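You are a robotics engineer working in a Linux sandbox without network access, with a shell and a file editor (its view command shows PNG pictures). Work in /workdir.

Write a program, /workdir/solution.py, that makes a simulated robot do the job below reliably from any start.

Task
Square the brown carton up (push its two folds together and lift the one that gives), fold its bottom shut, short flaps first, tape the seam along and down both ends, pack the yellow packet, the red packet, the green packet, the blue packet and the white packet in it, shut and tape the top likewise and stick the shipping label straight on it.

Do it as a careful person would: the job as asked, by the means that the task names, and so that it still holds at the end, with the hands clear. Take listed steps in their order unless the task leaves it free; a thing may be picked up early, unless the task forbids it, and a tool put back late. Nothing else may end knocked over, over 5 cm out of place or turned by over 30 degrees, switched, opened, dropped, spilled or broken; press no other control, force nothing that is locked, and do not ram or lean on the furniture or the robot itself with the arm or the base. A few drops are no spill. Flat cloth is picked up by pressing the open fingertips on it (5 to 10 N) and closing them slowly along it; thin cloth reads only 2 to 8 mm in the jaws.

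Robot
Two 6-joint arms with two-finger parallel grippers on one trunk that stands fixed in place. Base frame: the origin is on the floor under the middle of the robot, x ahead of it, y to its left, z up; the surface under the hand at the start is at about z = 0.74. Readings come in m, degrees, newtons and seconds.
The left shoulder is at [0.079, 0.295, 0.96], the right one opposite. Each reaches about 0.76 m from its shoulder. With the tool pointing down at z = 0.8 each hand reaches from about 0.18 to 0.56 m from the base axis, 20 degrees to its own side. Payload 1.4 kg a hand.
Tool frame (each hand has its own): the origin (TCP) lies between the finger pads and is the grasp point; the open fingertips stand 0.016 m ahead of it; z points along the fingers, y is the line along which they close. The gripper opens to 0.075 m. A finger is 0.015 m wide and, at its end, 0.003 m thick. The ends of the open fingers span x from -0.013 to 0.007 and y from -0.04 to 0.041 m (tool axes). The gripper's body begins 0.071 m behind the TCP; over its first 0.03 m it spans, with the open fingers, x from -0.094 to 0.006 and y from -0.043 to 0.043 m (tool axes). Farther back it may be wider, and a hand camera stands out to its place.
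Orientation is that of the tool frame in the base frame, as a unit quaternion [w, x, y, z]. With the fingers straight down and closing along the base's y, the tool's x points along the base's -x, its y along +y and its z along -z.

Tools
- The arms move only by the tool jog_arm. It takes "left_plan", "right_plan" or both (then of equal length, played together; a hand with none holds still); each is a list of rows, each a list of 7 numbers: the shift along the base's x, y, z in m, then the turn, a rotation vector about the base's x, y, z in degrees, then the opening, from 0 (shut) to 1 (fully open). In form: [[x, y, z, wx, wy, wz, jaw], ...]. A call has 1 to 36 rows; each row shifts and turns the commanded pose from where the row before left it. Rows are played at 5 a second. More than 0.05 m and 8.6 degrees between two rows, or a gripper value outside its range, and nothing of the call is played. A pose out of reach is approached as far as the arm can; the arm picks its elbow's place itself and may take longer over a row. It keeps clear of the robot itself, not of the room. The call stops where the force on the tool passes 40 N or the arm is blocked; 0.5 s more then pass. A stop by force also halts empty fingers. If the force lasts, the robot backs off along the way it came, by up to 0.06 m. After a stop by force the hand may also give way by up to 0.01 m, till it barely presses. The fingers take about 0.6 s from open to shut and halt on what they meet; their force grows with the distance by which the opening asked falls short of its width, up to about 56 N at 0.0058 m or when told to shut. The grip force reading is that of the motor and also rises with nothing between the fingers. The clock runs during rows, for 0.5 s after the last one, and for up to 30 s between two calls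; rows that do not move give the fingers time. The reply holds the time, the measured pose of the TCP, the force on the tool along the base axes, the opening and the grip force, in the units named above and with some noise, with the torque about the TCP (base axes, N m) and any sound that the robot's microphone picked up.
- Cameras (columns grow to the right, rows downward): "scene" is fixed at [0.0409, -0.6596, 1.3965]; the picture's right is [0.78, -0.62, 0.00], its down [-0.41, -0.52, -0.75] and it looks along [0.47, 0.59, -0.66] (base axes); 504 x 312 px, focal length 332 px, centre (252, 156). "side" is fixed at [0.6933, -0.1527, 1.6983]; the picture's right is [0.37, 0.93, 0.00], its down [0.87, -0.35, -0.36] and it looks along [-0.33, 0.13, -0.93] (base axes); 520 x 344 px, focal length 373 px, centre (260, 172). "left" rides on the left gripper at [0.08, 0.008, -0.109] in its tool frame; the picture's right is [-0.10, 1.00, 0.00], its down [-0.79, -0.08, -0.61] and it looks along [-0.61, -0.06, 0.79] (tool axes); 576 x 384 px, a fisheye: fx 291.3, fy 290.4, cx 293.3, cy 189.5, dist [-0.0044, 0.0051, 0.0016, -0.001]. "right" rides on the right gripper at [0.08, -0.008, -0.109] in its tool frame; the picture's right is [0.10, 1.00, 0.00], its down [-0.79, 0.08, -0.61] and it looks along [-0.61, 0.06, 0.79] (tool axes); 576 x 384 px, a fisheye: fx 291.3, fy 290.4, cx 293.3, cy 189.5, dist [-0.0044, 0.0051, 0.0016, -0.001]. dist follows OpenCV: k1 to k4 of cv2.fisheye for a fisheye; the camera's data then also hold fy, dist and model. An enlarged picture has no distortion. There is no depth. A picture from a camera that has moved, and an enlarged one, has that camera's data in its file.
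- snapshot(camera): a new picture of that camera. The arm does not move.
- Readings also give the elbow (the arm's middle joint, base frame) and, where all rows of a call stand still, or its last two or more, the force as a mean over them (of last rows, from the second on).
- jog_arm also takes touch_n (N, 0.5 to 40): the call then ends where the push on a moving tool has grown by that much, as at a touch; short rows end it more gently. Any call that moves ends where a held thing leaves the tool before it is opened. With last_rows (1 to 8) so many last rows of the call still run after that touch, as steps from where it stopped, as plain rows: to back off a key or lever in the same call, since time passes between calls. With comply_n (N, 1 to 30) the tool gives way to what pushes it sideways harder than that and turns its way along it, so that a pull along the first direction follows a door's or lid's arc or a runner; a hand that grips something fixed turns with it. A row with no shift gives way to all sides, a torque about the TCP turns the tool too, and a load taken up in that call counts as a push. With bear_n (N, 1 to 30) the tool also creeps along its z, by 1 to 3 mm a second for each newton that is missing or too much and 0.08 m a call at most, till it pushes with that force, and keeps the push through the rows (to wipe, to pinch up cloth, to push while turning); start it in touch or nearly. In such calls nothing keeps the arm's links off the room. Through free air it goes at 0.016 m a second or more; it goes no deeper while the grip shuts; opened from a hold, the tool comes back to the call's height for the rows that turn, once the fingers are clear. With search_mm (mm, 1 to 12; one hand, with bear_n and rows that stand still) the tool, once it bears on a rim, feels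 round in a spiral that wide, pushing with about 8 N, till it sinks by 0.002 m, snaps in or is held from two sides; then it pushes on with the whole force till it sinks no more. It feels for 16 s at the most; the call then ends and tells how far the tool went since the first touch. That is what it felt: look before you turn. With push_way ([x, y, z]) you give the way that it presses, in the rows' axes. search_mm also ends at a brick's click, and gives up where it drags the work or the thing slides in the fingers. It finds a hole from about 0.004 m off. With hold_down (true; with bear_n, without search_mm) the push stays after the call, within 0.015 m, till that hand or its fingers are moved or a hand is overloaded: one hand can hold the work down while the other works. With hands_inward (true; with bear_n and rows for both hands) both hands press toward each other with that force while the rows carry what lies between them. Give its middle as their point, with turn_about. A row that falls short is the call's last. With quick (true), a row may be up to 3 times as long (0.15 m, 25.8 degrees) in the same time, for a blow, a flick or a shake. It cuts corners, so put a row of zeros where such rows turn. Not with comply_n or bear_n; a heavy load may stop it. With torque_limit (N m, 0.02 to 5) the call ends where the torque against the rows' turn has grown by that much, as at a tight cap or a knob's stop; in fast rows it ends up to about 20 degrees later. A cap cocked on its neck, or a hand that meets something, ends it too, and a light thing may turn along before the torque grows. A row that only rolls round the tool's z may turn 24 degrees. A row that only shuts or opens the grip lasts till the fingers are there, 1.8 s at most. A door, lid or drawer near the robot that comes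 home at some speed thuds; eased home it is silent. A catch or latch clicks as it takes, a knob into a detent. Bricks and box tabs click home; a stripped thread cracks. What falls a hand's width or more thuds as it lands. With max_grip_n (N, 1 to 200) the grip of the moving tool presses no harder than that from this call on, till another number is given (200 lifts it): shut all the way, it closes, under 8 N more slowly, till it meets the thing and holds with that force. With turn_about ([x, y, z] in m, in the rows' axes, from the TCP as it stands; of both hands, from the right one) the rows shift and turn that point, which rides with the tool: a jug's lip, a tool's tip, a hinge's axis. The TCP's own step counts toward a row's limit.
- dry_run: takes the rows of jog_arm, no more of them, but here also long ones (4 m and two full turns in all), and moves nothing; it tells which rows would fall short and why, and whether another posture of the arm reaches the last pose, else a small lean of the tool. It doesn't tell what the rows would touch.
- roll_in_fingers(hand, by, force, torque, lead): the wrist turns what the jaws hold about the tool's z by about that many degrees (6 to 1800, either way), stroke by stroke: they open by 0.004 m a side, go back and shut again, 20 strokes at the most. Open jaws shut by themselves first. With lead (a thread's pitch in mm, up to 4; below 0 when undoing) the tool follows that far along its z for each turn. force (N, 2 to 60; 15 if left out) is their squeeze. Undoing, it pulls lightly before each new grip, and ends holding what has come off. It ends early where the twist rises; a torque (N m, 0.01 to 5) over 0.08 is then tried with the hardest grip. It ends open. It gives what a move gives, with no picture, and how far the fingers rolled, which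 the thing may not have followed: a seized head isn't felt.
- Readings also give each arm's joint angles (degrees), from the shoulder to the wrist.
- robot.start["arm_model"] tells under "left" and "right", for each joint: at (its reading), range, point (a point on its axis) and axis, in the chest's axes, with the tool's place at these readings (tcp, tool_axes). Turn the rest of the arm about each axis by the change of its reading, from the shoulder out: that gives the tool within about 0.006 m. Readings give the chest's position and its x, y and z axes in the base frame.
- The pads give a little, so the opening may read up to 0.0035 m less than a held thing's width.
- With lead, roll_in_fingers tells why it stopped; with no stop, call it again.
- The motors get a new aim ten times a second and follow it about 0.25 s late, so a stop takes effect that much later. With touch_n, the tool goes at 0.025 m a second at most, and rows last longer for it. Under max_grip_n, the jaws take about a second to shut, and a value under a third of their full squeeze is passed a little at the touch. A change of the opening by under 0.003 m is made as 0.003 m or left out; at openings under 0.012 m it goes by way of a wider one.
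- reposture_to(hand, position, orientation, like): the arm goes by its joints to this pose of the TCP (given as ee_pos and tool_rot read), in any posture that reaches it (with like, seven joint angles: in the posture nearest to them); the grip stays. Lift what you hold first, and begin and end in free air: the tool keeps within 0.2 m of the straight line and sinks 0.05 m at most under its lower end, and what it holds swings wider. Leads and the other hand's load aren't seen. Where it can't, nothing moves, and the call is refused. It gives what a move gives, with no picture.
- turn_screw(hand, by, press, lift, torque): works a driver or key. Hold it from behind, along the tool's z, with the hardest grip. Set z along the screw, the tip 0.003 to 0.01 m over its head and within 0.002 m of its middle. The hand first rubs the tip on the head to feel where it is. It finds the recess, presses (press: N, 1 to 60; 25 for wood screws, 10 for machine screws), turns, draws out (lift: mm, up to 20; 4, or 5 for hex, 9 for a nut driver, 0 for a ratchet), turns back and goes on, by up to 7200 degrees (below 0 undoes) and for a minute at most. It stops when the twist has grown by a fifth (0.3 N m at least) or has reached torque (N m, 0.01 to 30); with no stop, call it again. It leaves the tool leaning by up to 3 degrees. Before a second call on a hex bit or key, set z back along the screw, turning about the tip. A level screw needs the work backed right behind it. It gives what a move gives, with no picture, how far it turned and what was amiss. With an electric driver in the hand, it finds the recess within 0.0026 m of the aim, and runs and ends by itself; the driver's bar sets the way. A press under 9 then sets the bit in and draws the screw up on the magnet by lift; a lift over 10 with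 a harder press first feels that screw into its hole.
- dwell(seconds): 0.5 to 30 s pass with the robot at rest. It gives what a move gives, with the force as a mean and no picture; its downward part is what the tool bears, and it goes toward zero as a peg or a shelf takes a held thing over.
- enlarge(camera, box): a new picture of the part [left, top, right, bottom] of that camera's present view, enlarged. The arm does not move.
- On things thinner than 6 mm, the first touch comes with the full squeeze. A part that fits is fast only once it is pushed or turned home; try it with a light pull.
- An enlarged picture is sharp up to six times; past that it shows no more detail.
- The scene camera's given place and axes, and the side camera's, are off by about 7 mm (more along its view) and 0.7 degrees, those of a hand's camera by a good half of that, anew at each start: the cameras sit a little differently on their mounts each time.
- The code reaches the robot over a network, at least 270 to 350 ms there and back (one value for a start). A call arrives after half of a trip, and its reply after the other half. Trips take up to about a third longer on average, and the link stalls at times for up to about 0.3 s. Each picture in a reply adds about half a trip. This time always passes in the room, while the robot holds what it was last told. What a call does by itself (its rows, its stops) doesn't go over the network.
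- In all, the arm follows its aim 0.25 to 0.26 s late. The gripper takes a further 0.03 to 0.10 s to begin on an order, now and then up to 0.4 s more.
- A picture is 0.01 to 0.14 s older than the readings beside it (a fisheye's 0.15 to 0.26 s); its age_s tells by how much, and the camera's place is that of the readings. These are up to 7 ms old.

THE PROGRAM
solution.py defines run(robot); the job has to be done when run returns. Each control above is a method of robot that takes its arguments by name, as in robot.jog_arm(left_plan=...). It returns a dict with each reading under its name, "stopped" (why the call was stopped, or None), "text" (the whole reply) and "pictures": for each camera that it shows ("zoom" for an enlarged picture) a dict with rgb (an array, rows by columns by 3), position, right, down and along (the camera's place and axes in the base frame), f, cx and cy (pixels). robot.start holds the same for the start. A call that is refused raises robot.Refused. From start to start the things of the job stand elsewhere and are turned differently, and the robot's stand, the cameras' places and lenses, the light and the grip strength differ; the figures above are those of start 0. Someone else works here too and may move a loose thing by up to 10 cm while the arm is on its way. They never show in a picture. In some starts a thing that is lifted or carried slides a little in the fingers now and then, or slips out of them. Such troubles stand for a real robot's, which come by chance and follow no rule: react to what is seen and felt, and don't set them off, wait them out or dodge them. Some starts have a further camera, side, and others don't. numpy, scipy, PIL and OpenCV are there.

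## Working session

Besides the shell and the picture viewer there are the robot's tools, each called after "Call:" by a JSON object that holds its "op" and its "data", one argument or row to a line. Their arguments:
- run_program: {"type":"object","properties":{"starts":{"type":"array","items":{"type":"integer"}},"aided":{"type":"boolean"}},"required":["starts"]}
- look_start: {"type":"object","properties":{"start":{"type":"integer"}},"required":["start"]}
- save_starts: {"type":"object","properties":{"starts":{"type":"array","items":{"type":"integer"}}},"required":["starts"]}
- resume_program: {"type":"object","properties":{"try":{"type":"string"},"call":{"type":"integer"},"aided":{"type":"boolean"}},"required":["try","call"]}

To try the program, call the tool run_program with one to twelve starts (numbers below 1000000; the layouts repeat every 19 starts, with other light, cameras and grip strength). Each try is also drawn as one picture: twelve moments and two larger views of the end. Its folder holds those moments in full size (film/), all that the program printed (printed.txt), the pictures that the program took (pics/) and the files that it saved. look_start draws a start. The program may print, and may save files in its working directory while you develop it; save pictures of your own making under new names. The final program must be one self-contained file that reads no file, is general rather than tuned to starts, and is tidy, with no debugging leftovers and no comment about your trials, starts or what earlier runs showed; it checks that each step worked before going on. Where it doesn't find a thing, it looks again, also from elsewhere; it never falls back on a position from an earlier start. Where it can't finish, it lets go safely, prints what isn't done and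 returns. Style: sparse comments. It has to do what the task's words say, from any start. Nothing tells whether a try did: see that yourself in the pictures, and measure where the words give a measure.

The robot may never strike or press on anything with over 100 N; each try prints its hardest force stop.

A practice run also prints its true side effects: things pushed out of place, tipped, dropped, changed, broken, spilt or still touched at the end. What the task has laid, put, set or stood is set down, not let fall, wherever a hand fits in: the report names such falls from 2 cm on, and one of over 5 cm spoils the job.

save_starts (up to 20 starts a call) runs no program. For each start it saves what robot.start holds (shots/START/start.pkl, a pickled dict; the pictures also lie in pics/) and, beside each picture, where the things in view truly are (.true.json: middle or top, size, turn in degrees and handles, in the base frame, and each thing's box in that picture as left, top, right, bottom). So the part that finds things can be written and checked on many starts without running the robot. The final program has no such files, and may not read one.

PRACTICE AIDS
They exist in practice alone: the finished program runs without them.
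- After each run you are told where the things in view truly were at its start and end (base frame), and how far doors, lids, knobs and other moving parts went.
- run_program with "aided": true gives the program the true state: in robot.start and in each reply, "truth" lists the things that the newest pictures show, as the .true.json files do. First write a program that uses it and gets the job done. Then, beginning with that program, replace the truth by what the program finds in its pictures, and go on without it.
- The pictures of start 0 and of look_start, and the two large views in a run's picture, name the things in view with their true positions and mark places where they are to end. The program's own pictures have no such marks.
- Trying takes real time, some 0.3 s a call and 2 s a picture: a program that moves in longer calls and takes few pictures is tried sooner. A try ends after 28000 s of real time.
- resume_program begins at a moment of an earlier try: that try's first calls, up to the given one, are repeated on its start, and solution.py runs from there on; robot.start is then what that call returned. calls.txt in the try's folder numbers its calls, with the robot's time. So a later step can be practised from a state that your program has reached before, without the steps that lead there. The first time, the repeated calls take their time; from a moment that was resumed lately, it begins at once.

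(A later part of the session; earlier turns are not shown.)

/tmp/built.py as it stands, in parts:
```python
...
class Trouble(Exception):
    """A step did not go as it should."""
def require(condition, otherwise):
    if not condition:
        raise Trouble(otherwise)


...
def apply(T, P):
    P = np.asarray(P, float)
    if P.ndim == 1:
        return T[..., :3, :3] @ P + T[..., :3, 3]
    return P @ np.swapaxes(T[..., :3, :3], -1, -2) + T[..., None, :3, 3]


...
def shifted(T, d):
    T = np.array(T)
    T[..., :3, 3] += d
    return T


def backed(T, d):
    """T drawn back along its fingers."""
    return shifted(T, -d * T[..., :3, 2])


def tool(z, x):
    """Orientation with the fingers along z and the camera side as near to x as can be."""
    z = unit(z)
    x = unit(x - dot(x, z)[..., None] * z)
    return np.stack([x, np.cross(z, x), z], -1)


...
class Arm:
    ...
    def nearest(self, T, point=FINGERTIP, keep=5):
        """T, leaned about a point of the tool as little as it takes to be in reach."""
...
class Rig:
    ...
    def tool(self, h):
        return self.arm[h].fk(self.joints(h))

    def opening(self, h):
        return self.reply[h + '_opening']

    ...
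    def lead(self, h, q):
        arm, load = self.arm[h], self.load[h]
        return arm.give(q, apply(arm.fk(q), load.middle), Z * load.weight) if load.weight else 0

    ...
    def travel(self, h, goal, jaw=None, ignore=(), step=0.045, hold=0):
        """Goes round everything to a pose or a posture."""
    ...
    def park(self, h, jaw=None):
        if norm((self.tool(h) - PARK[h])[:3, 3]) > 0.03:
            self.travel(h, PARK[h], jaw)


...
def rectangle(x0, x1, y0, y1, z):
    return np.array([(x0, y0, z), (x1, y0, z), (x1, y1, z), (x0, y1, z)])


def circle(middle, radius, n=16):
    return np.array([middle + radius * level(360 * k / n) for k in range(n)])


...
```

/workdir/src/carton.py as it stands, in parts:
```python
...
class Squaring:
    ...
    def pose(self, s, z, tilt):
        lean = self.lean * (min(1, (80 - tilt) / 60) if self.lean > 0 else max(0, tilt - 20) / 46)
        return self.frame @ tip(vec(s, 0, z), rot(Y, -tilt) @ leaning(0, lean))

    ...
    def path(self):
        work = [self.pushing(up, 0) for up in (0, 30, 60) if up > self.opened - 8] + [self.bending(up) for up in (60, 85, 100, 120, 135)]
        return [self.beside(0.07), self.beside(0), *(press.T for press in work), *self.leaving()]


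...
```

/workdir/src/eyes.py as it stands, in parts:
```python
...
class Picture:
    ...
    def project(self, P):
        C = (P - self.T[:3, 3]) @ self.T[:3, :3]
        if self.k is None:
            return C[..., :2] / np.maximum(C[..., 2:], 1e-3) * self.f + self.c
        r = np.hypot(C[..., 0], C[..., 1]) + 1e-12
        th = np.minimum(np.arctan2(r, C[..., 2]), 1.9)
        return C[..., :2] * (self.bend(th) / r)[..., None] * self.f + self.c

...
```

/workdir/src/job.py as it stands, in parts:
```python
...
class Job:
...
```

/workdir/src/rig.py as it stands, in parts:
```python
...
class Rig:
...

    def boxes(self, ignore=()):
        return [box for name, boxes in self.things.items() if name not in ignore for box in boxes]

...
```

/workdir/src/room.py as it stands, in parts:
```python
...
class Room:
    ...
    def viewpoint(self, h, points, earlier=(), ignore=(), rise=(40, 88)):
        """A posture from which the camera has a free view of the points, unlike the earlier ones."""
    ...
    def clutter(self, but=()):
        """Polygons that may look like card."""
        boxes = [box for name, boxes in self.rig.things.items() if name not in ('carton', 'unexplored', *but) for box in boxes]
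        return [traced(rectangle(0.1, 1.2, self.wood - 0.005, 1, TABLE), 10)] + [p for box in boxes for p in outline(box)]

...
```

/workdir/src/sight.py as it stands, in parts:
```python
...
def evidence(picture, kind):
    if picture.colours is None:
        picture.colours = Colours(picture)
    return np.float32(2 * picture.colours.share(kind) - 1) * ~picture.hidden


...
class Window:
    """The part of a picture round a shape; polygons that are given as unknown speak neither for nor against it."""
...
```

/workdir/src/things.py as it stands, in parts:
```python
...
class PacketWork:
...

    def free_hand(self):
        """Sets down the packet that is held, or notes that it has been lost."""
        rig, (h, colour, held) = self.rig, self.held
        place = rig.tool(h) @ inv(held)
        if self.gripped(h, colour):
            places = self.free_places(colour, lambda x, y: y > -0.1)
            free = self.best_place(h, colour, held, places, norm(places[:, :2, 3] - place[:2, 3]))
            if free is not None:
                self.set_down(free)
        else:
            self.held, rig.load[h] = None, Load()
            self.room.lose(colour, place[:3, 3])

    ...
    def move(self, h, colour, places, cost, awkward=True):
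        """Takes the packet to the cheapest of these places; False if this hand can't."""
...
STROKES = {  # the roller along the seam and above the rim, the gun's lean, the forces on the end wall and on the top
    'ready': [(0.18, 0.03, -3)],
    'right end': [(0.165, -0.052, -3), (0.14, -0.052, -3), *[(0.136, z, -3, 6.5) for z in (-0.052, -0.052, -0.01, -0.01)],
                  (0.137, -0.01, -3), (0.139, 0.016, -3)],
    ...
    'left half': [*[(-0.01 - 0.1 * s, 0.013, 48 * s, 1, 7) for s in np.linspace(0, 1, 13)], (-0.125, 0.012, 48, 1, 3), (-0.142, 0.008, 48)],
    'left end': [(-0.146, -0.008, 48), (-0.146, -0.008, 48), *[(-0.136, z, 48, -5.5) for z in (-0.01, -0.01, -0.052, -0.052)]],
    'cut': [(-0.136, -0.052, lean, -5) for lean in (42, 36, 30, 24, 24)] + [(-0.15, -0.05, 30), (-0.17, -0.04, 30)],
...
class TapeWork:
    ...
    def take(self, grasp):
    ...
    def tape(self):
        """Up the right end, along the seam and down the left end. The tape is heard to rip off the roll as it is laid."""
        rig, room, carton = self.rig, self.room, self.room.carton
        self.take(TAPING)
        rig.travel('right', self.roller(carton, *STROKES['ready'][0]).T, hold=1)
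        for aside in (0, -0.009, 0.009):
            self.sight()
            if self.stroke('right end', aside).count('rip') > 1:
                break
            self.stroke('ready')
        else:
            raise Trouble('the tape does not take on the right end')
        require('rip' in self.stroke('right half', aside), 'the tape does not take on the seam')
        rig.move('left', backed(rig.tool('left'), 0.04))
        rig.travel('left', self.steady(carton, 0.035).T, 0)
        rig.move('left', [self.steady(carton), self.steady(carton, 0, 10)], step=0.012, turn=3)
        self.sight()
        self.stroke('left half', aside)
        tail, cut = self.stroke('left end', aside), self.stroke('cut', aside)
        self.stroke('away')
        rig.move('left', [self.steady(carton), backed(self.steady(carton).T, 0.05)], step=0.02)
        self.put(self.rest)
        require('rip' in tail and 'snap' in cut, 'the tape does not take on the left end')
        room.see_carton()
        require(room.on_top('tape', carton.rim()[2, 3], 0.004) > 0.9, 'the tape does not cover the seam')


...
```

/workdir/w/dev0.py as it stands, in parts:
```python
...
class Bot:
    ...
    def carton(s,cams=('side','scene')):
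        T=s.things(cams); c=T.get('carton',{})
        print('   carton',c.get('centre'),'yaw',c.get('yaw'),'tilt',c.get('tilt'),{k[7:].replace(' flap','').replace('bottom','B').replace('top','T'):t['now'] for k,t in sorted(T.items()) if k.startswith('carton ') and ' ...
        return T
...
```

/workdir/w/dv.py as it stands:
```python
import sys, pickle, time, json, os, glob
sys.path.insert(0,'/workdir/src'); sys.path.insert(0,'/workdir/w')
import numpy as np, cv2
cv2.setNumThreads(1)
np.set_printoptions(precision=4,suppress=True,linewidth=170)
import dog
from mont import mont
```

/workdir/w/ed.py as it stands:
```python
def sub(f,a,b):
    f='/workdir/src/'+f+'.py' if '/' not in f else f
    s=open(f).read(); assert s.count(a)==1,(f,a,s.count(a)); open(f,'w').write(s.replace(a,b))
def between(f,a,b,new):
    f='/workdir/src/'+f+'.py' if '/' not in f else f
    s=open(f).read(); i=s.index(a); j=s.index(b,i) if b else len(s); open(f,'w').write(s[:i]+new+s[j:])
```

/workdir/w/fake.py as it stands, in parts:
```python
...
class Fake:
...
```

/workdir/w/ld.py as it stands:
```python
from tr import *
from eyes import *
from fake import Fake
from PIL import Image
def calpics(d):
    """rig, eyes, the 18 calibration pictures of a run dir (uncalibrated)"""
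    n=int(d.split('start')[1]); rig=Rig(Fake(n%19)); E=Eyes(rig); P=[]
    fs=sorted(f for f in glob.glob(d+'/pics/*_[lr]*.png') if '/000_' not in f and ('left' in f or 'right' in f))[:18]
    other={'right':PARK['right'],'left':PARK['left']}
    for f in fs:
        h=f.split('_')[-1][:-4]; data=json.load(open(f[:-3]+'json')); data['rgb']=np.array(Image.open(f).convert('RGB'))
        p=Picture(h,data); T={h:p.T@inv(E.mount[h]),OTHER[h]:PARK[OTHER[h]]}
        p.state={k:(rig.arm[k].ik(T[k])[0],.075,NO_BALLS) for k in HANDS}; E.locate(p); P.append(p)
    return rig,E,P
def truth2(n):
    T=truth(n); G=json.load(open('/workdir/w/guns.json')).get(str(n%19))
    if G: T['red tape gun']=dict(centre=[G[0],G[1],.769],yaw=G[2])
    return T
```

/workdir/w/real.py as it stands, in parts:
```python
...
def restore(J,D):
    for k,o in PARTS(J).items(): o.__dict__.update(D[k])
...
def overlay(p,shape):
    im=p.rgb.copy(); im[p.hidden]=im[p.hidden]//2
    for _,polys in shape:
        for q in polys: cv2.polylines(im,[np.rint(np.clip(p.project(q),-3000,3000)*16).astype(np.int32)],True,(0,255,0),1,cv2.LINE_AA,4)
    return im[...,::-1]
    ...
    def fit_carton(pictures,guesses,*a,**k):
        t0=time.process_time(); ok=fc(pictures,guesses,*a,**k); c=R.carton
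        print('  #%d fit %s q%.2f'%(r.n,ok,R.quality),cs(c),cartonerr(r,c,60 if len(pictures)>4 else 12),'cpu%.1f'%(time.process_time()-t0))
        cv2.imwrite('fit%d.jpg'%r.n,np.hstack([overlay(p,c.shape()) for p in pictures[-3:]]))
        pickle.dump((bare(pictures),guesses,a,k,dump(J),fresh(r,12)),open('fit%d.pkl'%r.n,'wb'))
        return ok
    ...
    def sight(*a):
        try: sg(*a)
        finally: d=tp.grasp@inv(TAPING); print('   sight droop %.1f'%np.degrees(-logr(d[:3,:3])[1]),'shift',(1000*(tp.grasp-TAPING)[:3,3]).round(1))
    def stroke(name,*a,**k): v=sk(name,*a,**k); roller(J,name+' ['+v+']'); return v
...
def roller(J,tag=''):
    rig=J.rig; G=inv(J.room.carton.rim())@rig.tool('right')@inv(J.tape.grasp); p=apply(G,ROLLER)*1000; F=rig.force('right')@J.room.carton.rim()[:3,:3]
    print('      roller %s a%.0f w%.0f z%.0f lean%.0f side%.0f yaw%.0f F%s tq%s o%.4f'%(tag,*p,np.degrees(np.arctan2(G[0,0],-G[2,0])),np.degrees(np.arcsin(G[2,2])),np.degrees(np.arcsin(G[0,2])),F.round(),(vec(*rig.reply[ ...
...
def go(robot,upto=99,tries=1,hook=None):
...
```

```bash
cd /workdir/w
cat > e3.py <<'E'
from ed import *
sub('rig','''    def boxes(self, ignore=()):''','''    def weigh(self, h, T):
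        """Corrects the load's weight by the sag at T, reached from both sides to cancel the friction."""
        arm, load, sag = self.arm[h], self.load[h], 0
        for side in (-1, 1):
            self.move(h, [shifted(T, Z * 0.02 * side), T], step=0.01, hold=1)
            sag += (T - self.tool(h))[2, 3] / 2
        q = arm.ik(T)[0]
        load.weight *= np.clip(1 + sag / (arm.fk(q + self.lead(h, q)) - T)[2, 3], 0.6, 1.4)

    def boxes(self, ignore=()):''')
between('things',"    'ready': [(0.18","    'right end'","    'ready': [(0.18, 0.035, -3)],\n")
between('things',"    'left end': [","    'away'","""    'corner': [(-0.146, -0.013, 48)] * 2,
    'wide corner': [(-0.154, -0.005, 48), (-0.154, -0.018, 48), (-0.154, -0.018, 48)],
    'left end': [(-0.136, z, 48, -5.5) for z in (-0.013, -0.013, -0.059, -0.059)],
    'cut': [(-0.136, -0.057, lean, -5) for lean in (42, 36, 30, 24, 24)] + [(-0.15, -0.055, 30), (-0.17, -0.04, 30)],
""")
between('things',"        rig.travel('right', self.roller(carton, *STROKES['ready'][0]).T, hold=1)","        rig.move('left', backed(rig.tool('left'), 0.04))",'''        ready = self.roller(carton, *STROKES['ready'][0]).T
        rig.travel('right', ready)
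        rig.weigh('right', ready)
        for aside in (0, -0.009, 0.009):
            self.sight()
            if self.stroke('right end', aside).count('rip') > 1 and 'rip' in self.stroke('right half', aside):
                break
            self.lift()
            self.stroke('ready')
        else:
            raise Trouble('the tape does not take')
''')
sub('things','''        tail, cut = self.stroke('left end', aside)''','''        self.stroke('corner', aside)
        if apply(inv(carton.rim()) @ rig.tool('right') @ inv(self.grasp), ROLLER)[2] > -0.006:
            self.stroke('wide corner', aside)
        tail, cut = self.stroke('left end', aside)''')
sub('things',"require('rip' in tail and 'snap' in cut,","require(tail.count('rip') > 1 and 'snap' in tail + cut,")
sub('things','''    def free_hand(self):
        """Lays the gun down, or notes that it has been lost."""
        rig = self.rig
        if 0.015 < rig.opening('right') < 0.03:
''','''    def lift(self):
        """Raises the gun till the roller is well above the carton."""
        rig = self.rig
        height = apply(rig.tool('right') @ inv(self.grasp), ROLLER)[2] - self.room.carton.rim()[2, 3]
        if self.room.carton.standing and -0.08 < height < 0.05:
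            rig.move('right', rig.arm['right'].nearest(shifted(rig.tool('right'), Z * (0.05 - height))), step=0.015)

    def free_hand(self):
        """Lays the gun down, or notes that it has been lost."""
        rig = self.rig
        if 0.015 < rig.opening('right') < 0.03:
            self.lift()
''')
E
python3 e3.py; cat hz.py | head -70; cat > ../solution.py <<'E'
import sys; sys.path.insert(0,'/workdir/w')
from real import *
def ends(r,J,tag):
    R=J.room; c=R.carton; ims=[]
    for h,s in (('left',-1),('right',1)):
        P=apply(c.rim(),rectangle(0,0,-.05,.05,0)*0+np.array([(s*.125,w,z) for w in(-.05,.05) for z in (0,-.08)]))
        out=c.rim()[:3,0]*s
        fake=[type('P',(),dict(T=pose(P.mean(0)+d)))for d in (-out,Z,np.cross(Z,out),-np.cross(Z,out),Z-out,Z+np.cross(Z,out),Z-np.cross(Z,out))]
        J.rig.park(OTHER[h]); J.rig.travel(h,R.viewpoint(h,P,fake,rise=(20,70)),STROKE,hold=1); p=R.eyes.take(h); im=p.rgb.copy()
        for z in (0,-.02,-.04,-.06): cv2.circle(im,tuple(map(int,p.project(apply(c.rim(),(s*.125,.035,z))[None])[0])),1,(0,255,0),-1)
        u,v=map(int,p.project(P.mean(0)[None])[0]); im=np.pad(im,((100,100),(100,100),(0,0)))[v+10:v+190,u+10:u+190]; ims.append(cv2.resize(im,None,fx=2.5,fy=2.5))
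    cv2.imwrite('ends%s.jpg'%tag,np.hstack(ims)[...,::-1])
def hook(r,J):
    w=J.rig.weigh
    def weigh(h,T): w(h,T); print('weight %.2f'%J.rig.load[h].weight)
    J.rig.weigh=weigh
def run(robot):
    r,J=go(robot,6,1,hook); ends(r,J,'a')
E
```

```text
from dv import *
from sight import *
class Shim:
    """robot with watchdog, call counter and the newest truth"""
    def __init__(s,robot,limit):
        sys.stdout=open('log.txt','w',buffering=1); dog.start(limit,200)
        s._r=robot; s.Refused=robot.Refused; s.start=dict(robot.start); s.n=0; s.truth={}; s.time=s.start.get('time_s',0); s.note(s.start)
    def note(s,r):
        s.time=r.get('time_s',s.time)
        for t in r.get('truth') or []: s.truth[t['name']]=dict(t,at=s.time)
    def __getattr__(s,n):
        a=getattr(s._r,n)
        def f(**kw):
            dog.pet(); r=a(**kw); dog.pet(); s.n+=1; s.note(r)
            if n not in('snapshot','enlarge'):
                extra=[l[:200] for l in r['text'].split('\n') if l and l.replace('rip','').strip(', ')!='heard:' and not l.startswith(('stops so far','stopped in','left_','right_','time_s','chest','left joints allow','right joints allow'))]
                if extra: print('   >> %.0fs'%s.time,extra)
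            return r
        return f
OFF0={'left':vec(-.2,.3,-.3,.9,.1,-.2),'right':vec(-.6,.2,0,.4,-1.2,2.8)}
def rig0(robot,limit=900):
    r=Shim(robot,limit); S=pickle.load(open('/workdir/shots/0/start.pkl','rb'))
    if 'left_ee_pos' not in r.start: r.start=r.dwell(seconds=.5)
    r.start.setdefault('arm_model',S['arm_model']); r.start.setdefault('chest position',S['chest position'])
    rig=Rig(r)
    for h in HANDS: rig.correct(h,OFF0[h],0*X)
    return r,rig
def show(rig,h,tag=''):
    T=rig.tool(h); e=(rig.read(h)-rig.sent[h])[:3,3]*1000
    print('  %s t%.0f %s p%s e%s er%.1f F%s o%.4f g%.0f q%s'%(tag,rig.reply['time_s'],h[0],T[:3,3].round(3),e.round(),angle(rig.read(h),rig.sent[h]),rig.force(h),rig.opening(h),rig.reply[h+'_finger_force'],rig.joints(h).round().astype(int)))
def snap(r,cam,name=None):
    p=r.snapshot(camera=cam)['pictures'][cam]
    if name: cv2.imwrite(name+'.png',p['rgb'][...,::-1])
    return Picture(cam,p)
def zoomat(r,cam,P,rad,name):
    c=snap(r,cam); uv=c.project(np.asarray(P,float)); k=rad/norm(P-c.T[:3,3])*c.f[0]
    p=r.enlarge(camera=cam,box=[int(b) for b in(max(0,uv[0]-k*1.5),max(0,uv[1]-k),min(c.w,uv[0]+k*1.5),min(c.h,uv[1]+k))])['pictures']['zoom']
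    cv2.imwrite(name+'.png',p['rgb'][...,::-1])
def tell(r,word,cams=('side','scene')):
    for c in cams: snap(r,c)
    for k,t in r.truth.items():
        if any(w in k for w in word.split('|')) and t['at']>r.time-3: print('    ',{a:b for a,b in t.items() if a not in('box','at')})
```

Call:
{"op": "resume_program", "data": {
  "try": "098_start13",
  "call": 219,
  "aided": true
}}

```text
start 13: the program ran to its end; ended at 790 s after 45 calls; force stops 0; side effects: none; picture: runs/101_start13/film.png
truly, at the start (base frame, m): brown carton middle [0.36, -0.137, 0.742], turned -99.0 degrees; yellow packet middle [0.298, 0.08, 0.757], turned -147.0 degrees; brown carton inside top [0.316, -0.13, 0.828], turned -99.0 degrees; red packet middle [0.28, 0.185, 0.757], turned -19.0 degrees; green packet middle [0.424, 0.063, 0.757], turned -55.0 degrees; blue packet middle [0.51, 0.239, 0.757], turned 91.0 degrees; white packet middle [0.578, -0.065, 0.757], turned -101.0 degrees; shipping label middle [0.54, 0.11, 0.815], turned -94.0 degrees; brown carton left bottom flap middle [0.277, -0.088, 0.749], turned to 0.0 degrees (shut 90.0, open 0.0); brown carton front bottom flap middle [0.268, -0.123, 0.742], turned to 0.0 degrees (shut 90.0, open 0.0); brown carton left wall middle [0.366, -0.102, 0.749], turned to 2.0 degrees (shut 90.0, open 0.0); brown carton left top flap middle [0.455, -0.116, 0.749], turned to 0.0 degrees (shut 90.0, open 0.0); brown carton back bottom flap middle [0.242, -0.291, 0.752], turned to 0.0 degrees (shut 90.0, open 0.0); brown carton front top flap middle [0.453, -0.151, 0.742], turned to 0.0 degrees (shut 90.0, open 0.0); brown carton back wall middle [0.335, -0.305, 0.752], turned to 178.0 degrees (shut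 90.0, open 0.0); brown carton right bottom flap middle [0.241, -0.326, 0.745], turned to -0.0 degrees (shut 90.0, open 0.0)
truly, at the end (base frame, m): brown carton middle [0.352, -0.267, 0.876], turned -36.0 degrees; yellow packet middle [0.298, 0.08, 0.757], turned -147.0 degrees; brown carton inside top [0.404, -0.197, 0.921], turned -36.0 degrees; red packet middle [0.28, 0.185, 0.757], turned -19.0 degrees; green packet middle [0.431, 0.099, 0.757], turned -1.0 degrees; blue packet middle [0.51, 0.239, 0.757], turned 91.0 degrees; white packet middle [0.405, 0.2, 0.757], turned 99.0 degrees; shipping label middle [0.54, 0.11, 0.815], turned -94.0 degrees; brown carton front bottom flap middle [0.378, -0.232, 0.927], turned to 90.2 degrees (shut 90.0, open 0.0); brown carton right bottom flap middle [0.47, -0.244, 0.923], turned to 89.9 degrees (shut 90.0, open 0.0); brown carton right wall middle [0.504, -0.271, 0.876], turned to 88.0 degrees (shut 90.0, open 0.0); brown carton back bottom flap middle [0.434, -0.165, 0.927], turned to 90.2 degrees (shut 90.0, open 0.0); brown carton left bottom flap middle [0.342, -0.153, 0.923], turned to 89.9 degrees (shut 90.0, open 0.0); brown carton front top flap middle [0.353, -0.267, 0.783], turned to 1.2 degrees (shut 90.0, open 0.0); red tape gun middle [0.414, -0.537, 0.769], turned 34.0 degrees; black pommel middle [0.443, 0.448, 0.754], turned 180.0 degrees
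truly, parts that move: brown carton left bottom flap turns from 90 (shut) to 0 (open) degrees: 0 at the start, 0 to 117.2 on the way, 89.9 at the end; brown carton front bottom flap turns from 90 (shut) to 0 (open) degrees: 0 at the start, -1.5 to 90.3 on the way, 90.2 at the end; brown carton left wall turns from 90 (shut) to 0 (open) degrees: 2 at the start, 2 to 135 on the way, 88 at the end; brown carton left top flap turns from 90 (shut) to 0 (open) degrees: 0 at the start, 0 to 3.8 on the way, 1.1 at the end; brown carton back bottom flap turns from 90 (shut) to 0 (open) degrees: 0 at the start, -7.9 to 90.3 on the way, 90.2 at the end; brown carton front top flap turns from 90 (shut) to 0 (open) degrees: 0 at the start, 0 to 4 on the way, 1.2 at the end; brown carton back wall turns from 90 (shut) to 0 (open) degrees: 178 at the start, 45 to 178 on the way, 92 at the end; brown carton right bottom flap turns from 90 (shut) to 0 (open) degrees: -0 at the start, -0 to 121.3 on the way, 89.9 at the end
```

```bash
cd /workdir; ./lc . '' 40 170; cp $(./last)/endsa.jpg /tmp/a.jpg
```

```text
state /workdir/states/13/659.3.pkl 659.3
 #221 see gun True [ 0.426 -0.525] err[4 1 0] dyaw0.6
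 sight droop 0.1 shift [-1.3 0. 7.1]
weight 2.89
 sight droop 0.0 shift [-1.9 0. 7.1]
 roller right end [rip rip, rip] a137 w-3 z19 lean-3 side0 yaw0 F[-8. -2. -8.] tq[ 0.06 -0.02 -0.01] o0.0218
 roller right half [rip, rip, rip, rip] a-21 w-9 z10 lean-2 side1 yaw1 F[5. 1. 6.] tq[-0.13 0.23 0.04] o0.0218
 sight droop -1.0 shift [-2.3 0. 7.1]
 roller left half [rip, rip, rip, rip] a-144 w-6 z7 lean48 side2 yaw1 F[ 3. -3. -5.] tq[-0.07 0.23 0.06] o0.0218
 roller corner [] a-147 w-3 z-12 lean48 side1 yaw1 F[ 1. 0. -0.] tq[-0.08 0.17 0.04] o0.0218
 roller left end [rip, rip] a-121 w-7 z-54 lean49 side1 yaw-3 F[-4. -3. 1.] tq[-0.09 0.82 -0.05] o0.0218
 >> 741s ['heard: snap']
 roller cut [snap] a-170 w-5 z-39 lean31 side1 yaw1 F[ 4. -2. -8.] tq[0.01 0.17 0.1 ] o0.0218
 roller away [] a99 w-3 z63 lean-0 side0 yaw-0 F[-3. -1. -5.] tq[ 0.01 -0.07 -0.07] o0.0218
 #255 fit True q0.91 (0.408 -0.198 -36 sh0 S e90 n90 f90) err[ 2 1 -1] dyaw-0.2
 on_top tape 1.00
 now (0.408 -0.198 -36 sh0 S e90 n90 f90) err[ 2 1 -1] dyaw-0.2 
== step 7 end call 258 t774
```

View /tmp/a.jpg

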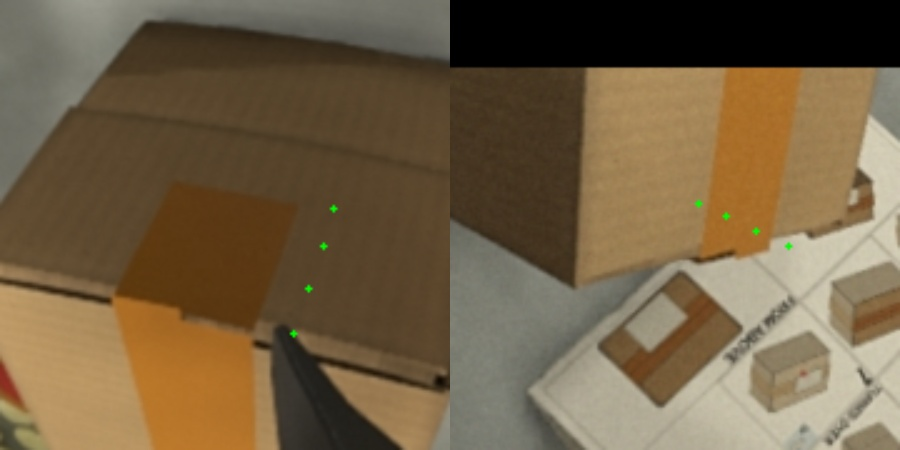

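```bash
cd /workdir; ./lc 098_start7 'step 3' 22 175; echo; ./lc 098_start14 'step 3' 24 175; echo; grep -A4 -m1 '!!' runs/095_start0/log.txt | cut -c1-250
```

```text
== step 3 squaring the carton call 69 t170
 #73 fit True q0.70 (0.277 -0.256 -94 sh87 L e0 n0 f0) err[ 2 -5 1] dyaw-0.1 tilt0 bW=178
 #82 fit False q0.44 (0.330 -0.260 -94 sh87 L e0 n0 f0) err[18 -5 1] dyaw1.9 tilt0 bW=178
 #86 fit False q0.34 (0.330 -0.260 -94 sh87 L e0 n0 f0) err[18 -5 1] dyaw1.9 tilt0 bW=178
 #90 fit False q0.33 (0.330 -0.260 -94 sh87 L e0 n0 f0) err[18 -5 1] dyaw1.9 tilt0 bW=178
!! TROUBLE squaring the carton : the carton is not as expected ['square:182', 'place_for:258', 'see_carton:221'] call 90
 t211 l p[ 0.151 -0.173 0.964] e[-1. 3. -1.] er0.6 F[-1.4 8.4 -2.5] o0.0750 g0 q[ 82 29 73 54 107 58]
 t211 r p[ 0.234 -0.352 0.98 ] e[ 2. 1. -2.] er1.1 F[-4. 1. -3.7] o0.0750 g0 q[-17 -14 117 76 75 -48]
 #98 fit True q0.51 (0.327 -0.261 -91 sh87 L e0 n0 f0) err[14 -6 0] bW=178
 #102 fit True q0.93 (0.314 -0.261 -95 sh87 L e0 n0 f0) err[ 1 -6 0] bW=178
 #116 fit True q0.71 (0.311 -0.284 -95 sh6 L e0 n0 f0) err[ 3 -7 0] bW=98 lW=82
 now (0.311 -0.284 -95 sh6 L e0 n0 f0) err[ 4 -9 -1] dyaw1.0 tilt0 bW=98 lW=82 rW=82
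== step 4 standing it up call 119 t280
 #129 fit True q0.77 (0.358 -0.286 -89 sh6 L e0 n0 f0) err[ 2 -5 -1] dyaw0.2 tilt0 bW=98 lW=82 rW=82
 #141 fit True q0.80 (0.400 -0.184 -39 sh9 S e0 n0 f0) err[10 -4 -1] dyaw2.5 bW=96 lW=84 rW=84
 now (0.400 -0.184 -39 sh9 S e0 n0 f0) err[10 -4 -1] dyaw2.5 bW=96 lW=84 rW=84
== step 5 folding the bottom call 144 t349
 #158 fit False q0.36 (0.400 -0.184 -39 sh0 S e60 n0 f0) err[21 17 -1] dyaw-12.5 bW=106 lW=74 rB=12 rW=74
 #162 fit False q0.39 (0.400 -0.184 -39 sh0 S e60 n0 f0) err[21 17 -1] dyaw-12.5 bW=106 lW=74 rB=12 rW=74
 #166 fit False q0.39 (0.400 -0.184 -39 sh0 S e60 n0 f0) err[21 17 -1] dyaw-12.5 bW=106 lW=74 rB=12 rW=74
!! TROUBLE folding the bottom : the carton is not as expected ['fold:73', 'fold_flaps:431', 'fold_ends:361', 'see_carton:221'] call 166
 t403 l p[ 0.241 -0.052 1.06 ] e[-1. 1. -3.] er1.1 F[ 3.8 -3.8 3.4] o0.0750 g0 q[ 61 -7 103 50 97 108]

== step 3 squaring the carton call 106 t265
 #110 fit True q0.91 (0.351 -0.213 -99 sh87 L e0 n0 f0) err[-2 -6 1] dyaw0.1 tilt0 bW=178
 #124 fit True q0.84 (0.347 -0.235 -99 sh6 L e0 n0 f0) err[ 0 -9 -1] dyaw0.1 tilt0 bW=98 lW=82 rW=82
 now (0.347 -0.235 -99 sh6 L e0 n0 f0) err[ 0 -9 -1] dyaw0.1 tilt0 bW=98 lW=82 rW=82
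== step 4 standing it up call 127 t329
 #137 fit True q0.84 (0.375 -0.281 -91 sh6 L e0 n0 f0) err[ 4 -9 0] dyaw-0.1 tilt0 bW=99 lW=81 rW=81
 #149 fit True q0.85 (0.400 -0.188 -43 sh2 S e0 n0 f0) err[ 2 -11 -1] dyaw0.5
 now (0.400 -0.188 -43 sh2 S e0 n0 f0) err[ 2 -11 -1] dyaw0.5 
== step 5 folding the bottom call 152 t405
 #162 fit True q0.87 (0.399 -0.170 -38 sh2 S e0 n0 f0) err[ 4 -8 -1] dyaw-0.6 bW=95 lW=85 rW=85
 #176 fit True q0.79 (0.400 -0.222 -51 sh0 S e60 n0 f0) err[-20 -38 -1] dyaw-19.8 bW=110 lW=70 rB=9 rW=70
 #180 fit True q0.80 (0.401 -0.221 -50 sh0 S e60 n0 f0) err[-19 -37 -1] dyaw-18.5 bW=110 lW=70 rB=9 rW=70
!! TROUBLE folding the bottom : the carton slid away from the fingers ['fold:73', 'fold_flaps:431', 'fold_ends:361', 'require:26'] call 180
 t486 l p[ 0.261 -0.095 1.098] e[ -9. 7. -10.] er3.0 F[ 3. -4.8 4. ] o0.0748 g0 q[ 60 -4 100 37 92 101]
 t486 r p[ 0.348 -0.32 1.118] e[25. 1. 21.] er8.0 F[-2.4 0.5 -3.3] o0.0750 g0 q[-15 -13 92 71 54 -74]
 #188 fit True q0.60 (0.405 -0.173 -33 sh0 S e60 n-1 f-16) err[-15 11 -1] dyaw-1.6 bW=110 lW=70 rB=9 rW=70
 >> 521s ['right hand out of reach, approached as far as the arm can: row 2 (row 2: joint 4 at its end (1 is at the shoulder); short by 0.037 m and 5.0 degrees)']
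!! TROUBLE folding the bottom : right hand out of reach, approached as far as the arm can: row 2 (row 2: joint 4 at its end (1 is at the shoulder); short by 0.037 m and 5.0 de
 t521 l p[ 0.246 -0.032 1.116] e[-5. 6. -7.] er2.9 F[-0.8 -1.3 -3.4] o0.0746 g0 q[ 50 -4 89 65 75 104]
 t521 r p[ 0.561 -0.276 0.992] e[0. 0. 0.] er0.0 F[-5. -1. -0.3] o0.0750 g0 q[ 5 56 20 84 107 42]
 #206 fit False q0.43 (0.405 -0.180 -40 sh0 S e60 n-1 f-16) err[ 5 -17 -1] dyaw-11.0 bW=104 lW=76 rB=9 rW=76
 #210 fit False q0.41 (0.405 -0.180 -40 sh0 S e60 n-1 f-16) err[ 5 -17 -1] dyaw-11.0 bW=104 lW=76 rB=9 rW=76
 #214 fit True q0.55 (0.390 -0.159 -29 sh0 S e60 n1 f6) err[-10 4 -1] dyaw-0.4 bW=104 lW=76 rB=9 rW=76
 #224 fit False q0.45 (0.405 -0.180 -40 sh0 S e60 n1 f6) err[ -2 -11 -1] dyaw-6.0 bW=103 lW=77 rB=6 rW=77

!! TROUBLE squaring the carton : stopped in row 4 (right hand): the force on the tool passed its limit at 48 N (the readings are from after the stop); the commanded pose is now the measured one ['square:169', 'move_both:121', 'play:113'] call 84
   t213 l p[0.401 0.039 0.79 ] e[0. 0. 0.] er0.0 F[ 0.5  0.9 -3.9] o0.0000 g0 q[26 43 96 30 68 31]
   t213 r p[ 0.391 -0.415  0.801] e[0. 0. 0.] er0.0 F[ 3.  -1.3 -3. ] o0.0000 g0 q[-11  27 115  27 101 -15]
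  #94 fit True q0.90 (0.378 -0.184 -88 sh87 L e0 n0 f0) err[-1  0 -2] dyaw0.6 tilt2 bW=178 cpu0.1
  #98 fit True q0.93 (0.379 -0.184 -89 sh87 L e0 n0 f0) err[ 0  0 -2] dyaw0.4 tilt2 bW=178 cpu0.1
```

```bash
cd /workdir; cat src/sight.py; grep -n -A32 'def take' src/eyes.py
```

```text
from shapes import *

# ---------------------------------------------------------------- finding things

TINTS = {'card': (57, 15, 0.28, 1.5), 'red': (3, 24, 0.5, 3), 'yellow': (80, 10, 0.55, 3), 'green': (135, 35, 0.32, 3),
         'blue': (-138, 35, 0.3, 3), 'disc': (61, 9, 0.52, 0.92), 'tape': (64, 12, 0.68, 3),
         'orange': (48, 28, 0.17, 3), 'handle': (2, 20, 0.28, 3)}


def ramp(value, middle, width):
    return np.clip((value - middle) / width + 0.5, 0, 1)


class Colours:
    """How well each pixel of a picture goes with each kind of surface, from 0 to 1."""

    def __init__(self, picture):
        dim = max(110 - picture.grey.mean(), 0)
        rgb = (cv2.GaussianBlur(np.float32(picture.rgb), (0, 0), 0.1 + dim / 70) + np.float32(4 + dim / 8)) / np.float32(picture.grey + dim / 8)
        a, b = np.log(rgb[..., 0] / rgb[..., 1]), np.log(rgb[..., 1] / rgb[..., 2])
        self.hue, self.strength, self.light = np.degrees(np.arctan2(b, a)), np.hypot(a, b), rgb.mean(-1)
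        plain = np.float32((self.strength < 0.09) & (self.light > 0.45) & (self.light < 1.25) | (self.share('card') > 0.5) & (self.light > 0.7))
        wide = [cv2.blur(cv2.blur(m * ~picture.hidden, (41, 41)), (41, 41)) for m in (plain * self.light, plain)]
        around = (wide[0] + 0.02) / (wide[1] + 0.02)
        headroom = np.float32(255 / picture.grey.mean()) / around - 1
        self.lighter = (self.light / around - 1) / np.clip(headroom / 0.4, 0.3, 1)

    def share(self, kind):
        if kind in TINTS:
            hue, span, least, most = TINTS[kind]
            return (ramp(-np.abs(wrap(self.hue - hue)), -span, 6) * ramp(self.strength, least, 0.12)
                    * ramp(-self.strength, -most, 0.1) * ramp(self.light, 0.16, 0.06))
        if kind == 'table':
            return ramp(-self.strength, -0.13, 0.06) * ramp(self.light, 0.45, 0.1) * ramp(-self.light, -1.35, 0.15)
        if kind == 'pale':
            return ramp(-self.strength, -0.25, 0.1)
        if kind == 'lit':
            return ramp(self.light, 0.68, 0.1)
        if kind == 'white':
            return ramp(self.lighter, 0.2, 0.12) * ramp(-self.strength, -0.3, 0.12)
        if kind == 'paper':
            return cv2.morphologyEx(self.share('white'), cv2.MORPH_CLOSE, np.ones((5, 5)))
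        if kind == 'feeder':
            dark = ramp(-self.light, -0.8, 0.2) * ramp(-self.strength, -0.3, 0.1)
            return cv2.morphologyEx(np.maximum(dark, self.share('white')), cv2.MORPH_CLOSE, np.ones((5, 5)))
        if kind == 'roll':
            return np.minimum((self.share('tape') + self.share('orange')) / 2 + self.share('handle'), 1)
        colour, face = kind.split()
        parts = [colour, 'disc', 'red' if colour in ('yellow', 'white') else 'white']
        own = np.minimum(sum(map(self.share, parts)), 1)
        return cv2.morphologyEx(own, cv2.MORPH_CLOSE, np.ones((3, 3) if face == 'top' else (7, 7)))


def evidence(picture, kind):
    if picture.colours is None:
        picture.colours = Colours(picture)
    return np.float32(2 * picture.colours.share(kind) - 1) * ~picture.hidden


def paint(mask, picture, polygons, corner=0):
    uv = np.clip(picture.project(np.vstack(polygons)) - corner, -3000, 3000)
    for part in np.split(np.rint(uv * 16).astype(np.int32), np.cumsum([len(p) for p in polygons[:-1]], dtype=int)):
        cv2.fillPoly(mask, [part], 1, shift=4)
    return mask


class Window:
    """The part of a picture round a shape; polygons that are given as unknown speak neither for nor against it."""

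    def __init__(self, picture, shape, reach, unknown):
        points = np.vstack([p for _, polygons in shape for p in polygons])
        uv, border = picture.project(points), 12 + 300 * reach / norm(points - picture.T[:3, 3]).min()
        self.picture = picture
        self.lo = np.clip(uv.min(0) - border, 0, (picture.w - 1, picture.h - 1)).astype(int)
        hi = np.clip(uv.max(0) + border, self.lo + 1, (picture.w, picture.h)).astype(int)
        part = np.s_[self.lo[1]:hi[1], self.lo[0]:hi[0]]
        self.known = np.float32(~picture.hidden[part])
        if unknown:
            self.known *= 1 - paint(np.zeros_like(self.known), picture, unknown, self.lo)
        self.maps = [evidence(picture, kind)[part] * self.known for kind, _ in shape]

    def masks(self, shape):
        return [paint(np.zeros_like(self.known), self.picture, polygons, self.lo) for _, polygons in shape]

    def score(self, shape):
        return sum(np.vdot(mask, m) for mask, m in zip(self.masks(shape), self.maps))

    def tally(self, shape):
        """For each layer: evidence and pixels along the inside of its outline, and along the outside."""
        out = []
        for mask, m in zip(self.masks(shape), self.maps):
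            outside = cv2.dilate(mask, np.ones((13, 13))) - cv2.dilate(mask, np.ones((3, 3)))
            inside = cv2.erode(mask, np.ones((3, 3))) - cv2.erode(mask, np.ones((13, 13)))
            out.append([np.vdot(zone, values) for zone in (inside, outside) for values in (m, self.known)])
        return np.array(out)


def fit(pictures, shape_at, start, steps, unknown=()):
    """The numbers near start for which shape_at(numbers) fits the pictures best, and how well (-1 to 1)."""
    start, steps = np.array(start, float), np.array(steps, float)
    windows = [Window(p, shape_at(start), 3 * steps[0], unknown) for p in pictures]
    x = np.zeros(len(start))

    def cost(x):
        shape = shape_at(start + x * steps)
        return 3 * x @ x - sum(w.score(shape) for w in windows)

    for size in (1, -0.3):
        simplex = x + size * np.vstack([0 * x, np.eye(len(x))])
        x = minimize(cost, x, method='Nelder-Mead',
                     options=dict(initial_simplex=simplex, xatol=0.03, fatol=1e9, maxfev=50 * len(x))).x
    tally = sum(w.tally(shape_at(start + x * steps)) for w in windows)
    inside, outside = tally[:, 0] / (tally[:, 1] + 30), tally[:, 2] / (tally[:, 3] + 30)
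    return start + x * steps, float(np.mean(inside - outside) / 2)


SEARCH_CORNER, SEARCH_SHAPE, SEARCH_RES = vec(0.06, -0.82, 0), (220, 332), 0.004


def fused(pictures, kind, z):
    """The evidence of all pictures, laid on the level at height z."""
    total, count = np.zeros(SEARCH_SHAPE, np.float32), np.full(SEARCH_SHAPE, 0.3, np.float32)
    for p in pictures:
        flat, seen = p.from_above(evidence(p, kind), SEARCH_CORNER + Z * z, SEARCH_SHAPE, SEARCH_RES)
        cells = SEARCH_CORNER[:2] + np.moveaxis(np.indices(SEARCH_SHAPE), 0, -1) * SEARCH_RES
        weight = seen * np.clip(2 - 0.8 * norm(cells - p.T[:2, 3]) / max(p.T[2, 3] - z, 0.01), 0, 1)
        total += flat * weight
        count += weight
    return total / count


def search(pictures, shape, z, yaws, count, allowed):
    """The likeliest (x, y, yaw) of a shape whose origin is at height z, anywhere on the table."""
    half = int(max(norm(np.vstack(polygons)[:, :2]).max() for _, polygons in shape) / SEARCH_RES) + 5
    maps, scores = [fused(pictures, kind, z + polygons[0][:, 2].mean()) for kind, polygons in shape], []
    for yaw in yaws:
        scores.append(0)
        for (_, polygons), m in zip(moved(shape, placed(0, 0, 0, yaw)), maps):
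            mask = np.zeros((2 * half + 1,) * 2, np.float32)
            for p in polygons:
                cv2.fillPoly(mask, [np.rint((p[:, 1::-1] / SEARCH_RES + half) * 16).astype(np.int32)], 1, shift=4)
            ring = cv2.dilate(mask, np.ones((7, 7))) - mask
            scores[-1] += cv2.filter2D(m, -1, mask / mask.sum() - 0.5 * ring / ring.sum(), borderType=cv2.BORDER_CONSTANT)
    cells = SEARCH_CORNER[:2, None, None] + np.indices(SEARCH_SHAPE) * SEARCH_RES
    scores, found = np.where(allowed(*cells), scores, -9), []
    for _ in range(count):
        k, r, c = np.unravel_index(scores.argmax(), scores.shape)
        found.append(vec(*SEARCH_CORNER[:2] + vec(r, c) * SEARCH_RES, yaws[k]))
        scores[:, max(r - 10, 0):r + 10, max(c - 10, 0):c + 10] = -9
    return found


def leaflet_among(pictures, places):
    """The pose at which the leaning sheet is most plainly lighter inside its rim than outside."""
    rims = [apply(places @ LEAFLET_SLOPE, traced(rectangle(-d, 0.297 + d, -0.21 - d, 0.21 + d, 0), 6)) for d in (-0.012, 0.012)]
    score = np.zeros(len(places))
    for p in pictures:
        if p.shows(rims[0].mean(0)).mean() > 0.2:
            light = np.where(p.hidden, np.nan, np.log(cv2.blur(p.rgb[..., 0], (3, 3)) + np.float32(8)))
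            inner, outer = map(p.project, rims)
            step = np.clip(p.sample(light, inner) - p.sample(light, outer), -0.15, 0.15)
            score += np.nansum(step * (p.inside(inner) & p.inside(outer)), -1)
    return places[score.argmax()]


def votes(pictures, kind, points):
    """For each point, how far the pictures speak for this kind of surface there."""
    return sum(p.shows(points) * p.sample(evidence(p, kind), p.project(points)) for p in pictures)


def colour_of(pictures, T, size):
    points = apply(T, grid(np.linspace(-0.4, 0.4, 9), np.linspace(-0.4, 0.4, 7), [0.5]) * size)
    return max(COLOURS, key=lambda colour: votes(pictures, colour.replace('white', 'pale'), points).sum())


def best_views(pictures, shape, count):
    points = np.vstack([polygons[0] for _, polygons in shape])
    worth = [np.mean(p.shows(points) * (p.T[2, 3] - points[:, 2]) / norm(points - p.T[:3, 3]) ** 2) for p in pictures]
    return [pictures[k] for k in np.argsort(worth)[::-1][:count] if worth[k] > 0.2 * max(worth)]
98:    def take(self, h, hide_loads=True):
99-        rig = self.rig
100-        for _ in range(4):
101-            before = rig.read(h)
102-            picture = Picture(h, rig.call('snapshot', camera=h)['pictures'][h])
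103-            if angle(before, rig.read(h)) < 0.12 and norm((before - rig.read(h))[:3, 3]) < 0.0005:
104-                break
105-        picture.state = {k: (rig.arm[k].ik(rig.read(k))[0], rig.opening(k), rig.load[k].balls if hide_loads else NO_BALLS)
106-                         for k in HANDS}
107-        self.locate(picture)
108-        return picture
109-
110-    def locate(self, picture):
111-        groups, n = [], len(FINGER_BALLS)
112-        for h, (q, opening, load) in picture.state.items():
113-            arm, own = self.rig.arm[h], picture.name == h
114-            if own:
115-                picture.T = arm.fk(arm.true(q)) @ self.mount[h]
116-            B = arm.balls(arm.true(q), np.vstack([hand_balls(opening), load])) + (0, 0, 0, 0.003 if own else 0.008)
117-            hand = B[15 + 2 * n:]
118-            groups += [B[k:k + 2] for k in range(14)] + [B[15:15 + n], B[15 + n:15 + 2 * n], hand[:10], hand[9:11]]
119-            groups += [hand[k:k + 1] for k in range(15, len(hand))] + ([] if own else [hand[10:15]])
120-        picture.hide(groups)
121-        picture.grey = self.grey[picture.name]
122-
123-    def calibrate(self, pictures):
124-        """Finds the joints' offsets, the cameras' mounts and the table's grey from views of the table."""
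125-        drawn = dict(self.mount)
126-        x = self.adjust(pictures, drawn, np.zeros(30), tracks(pictures, TABLE + 0.022, 0.1, 0.003, 0.045))
127-        self.adjust(pictures, drawn, x, [t for top, doubt in KNOWN_TOPS for t in tracks(pictures, TABLE + top, doubt, 0.00125, 0.01)])
128-        table = np.pad(grid(np.arange(0.3, 0.6, 0.01), np.arange(-0.55, 0.15, 0.01)), ((0, 0), (0, 1))) + Z * TABLE
129-        for h in HANDS:
130-            seen = np.vstack([p.sample(cv2.blur(p.rgb, (5, 5)), p.project(table))[p.shows(table)] for p in pictures if p.name == h]) + 4.0
```

```bash
cd /workdir/w; cat > t108.py <<'E'
from sim import *
import real
def load(path):
    pics,guesses,a,k,D,T=pickle.load(open('/workdir/runs/%s.pkl'%path,'rb'))
    f=Fake(0); J=Job(f); real.restore(J,D); return J,pics,guesses,a,k,T
if __name__=='__main__':
  ims=[]
  for path in sys.argv[1:]:
    J,pics,guesses,a,k,T=load(path); f0=room.fit
    def spy(*a,**k): v=f0(*a,**k); print(path,np.round(a[2],3),'->',v[0].round(3),'q%.2f'%v[1]); spy.c=a[1](v[0]); return v
    room.fit=spy; J.room.fit_carton(pics,guesses,*a,**k); room.fit=f0
    for p in pics[-2:]:
        e=evidence(p,'card'); w=Window(p,spy.c,1,J.room.clutter()); g=np.uint8(127+127*e*(w.known if w.known.shape==e.shape else 1))
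        ims.append(np.vstack([real.overlay(p,spy.c),np.dstack([g]*3)]))
  cv2.imwrite('/tmp/a.jpg',cv2.resize(np.hstack(ims),None,fx=2/len(ims),fy=2/len(ims),interpolation=cv2.INTER_AREA))
E
python3 t108.py 098_start7/fit82 098_start7/fit86
```

```text
098_start7/fit82 [  0.33  -0.26 -94.14] -> [  0.342  -0.261 -90.059] q0.44
098_start7/fit86 [  0.36  -0.26 -94.14] -> [  0.359  -0.262 -91.218] q0.34
```

View /tmp/a.jpg

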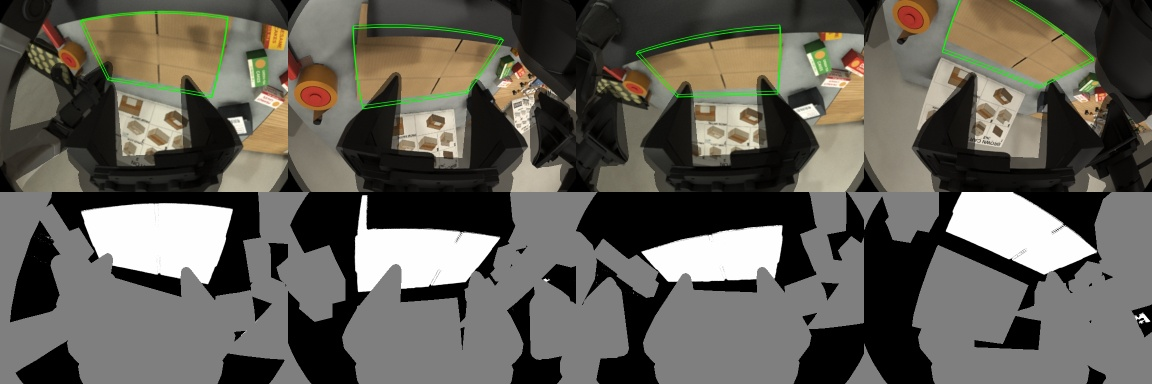

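```bash
cd /workdir; sed -n '172,196p' runs/098_start14/calls.txt | cut -c1-200; grep -n '>>' runs/09[58]*/log.txt | grep -v 'heard: snap' | cut -c6-230 | head -30
```

```text
172 476.3 s jog_arm
173 478.1 s jog_arm
174 478.4 s snapshot
175 481.3 s jog_arm
176 481.8 s snapshot
177 484.0 s jog_arm
178 484.4 s snapshot
179 486.3 s jog_arm
180 486.8 s snapshot
181 487.5 s snapshot
182 488.0 s snapshot
183 490.1 s jog_arm
184 492.4 s jog_arm
185 494.2 s jog_arm
186 494.6 s snapshot
187 496.9 s jog_arm
188 497.4 s snapshot
189 503.6 s jog_arm
190 508.0 s jog_arm
191 509.6 s jog_arm
192 510.9 s jog_arm
193 514.6 s jog_arm
194 516.6 s jog_arm
195 518.8 s jog_arm
196 519.3 s snapshot
095_start1/log.txt:24:   >> 340s ['the right forearm leant on something, up to 11 N']
095_start1/log.txt:25:   >> 342s ['the right forearm leant on something, up to 11 N']
095_start1/log.txt:26:   >> 346s ['the right forearm leant on something, up to 12 N']
095_start1/log.txt:27:   >> 349s ['the right forearm leant on something, up to 12 N']
095_start1/log.txt:28:   >> 351s ['the right forearm leant on something, up to 9 N']
095_start1/log.txt:40:   >> 487s ['left hand out of reach, approached as far as the arm can: row 4 (row 4: joint 4 at its end (1 is at the shoulder); short by 0.005 m and 1.0 degrees)']
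095_start6/log.txt:110:   >> 1173s ['heard: rip, rip, snap, rip']
095_start8/log.txt:115:   >> 1334s ['heard: rip, rip, snap, rip']
095_start9/log.txt:90:   >> 1102s ['heard: rip, rip, snap, rip']
098_start14/log.txt:38:   >> 521s ['right hand out of reach, approached as far as the arm can: row 2 (row 2: joint 4 at its end (1 is at the shoulder); short by 0.037 m and 5.0 degrees)']
```

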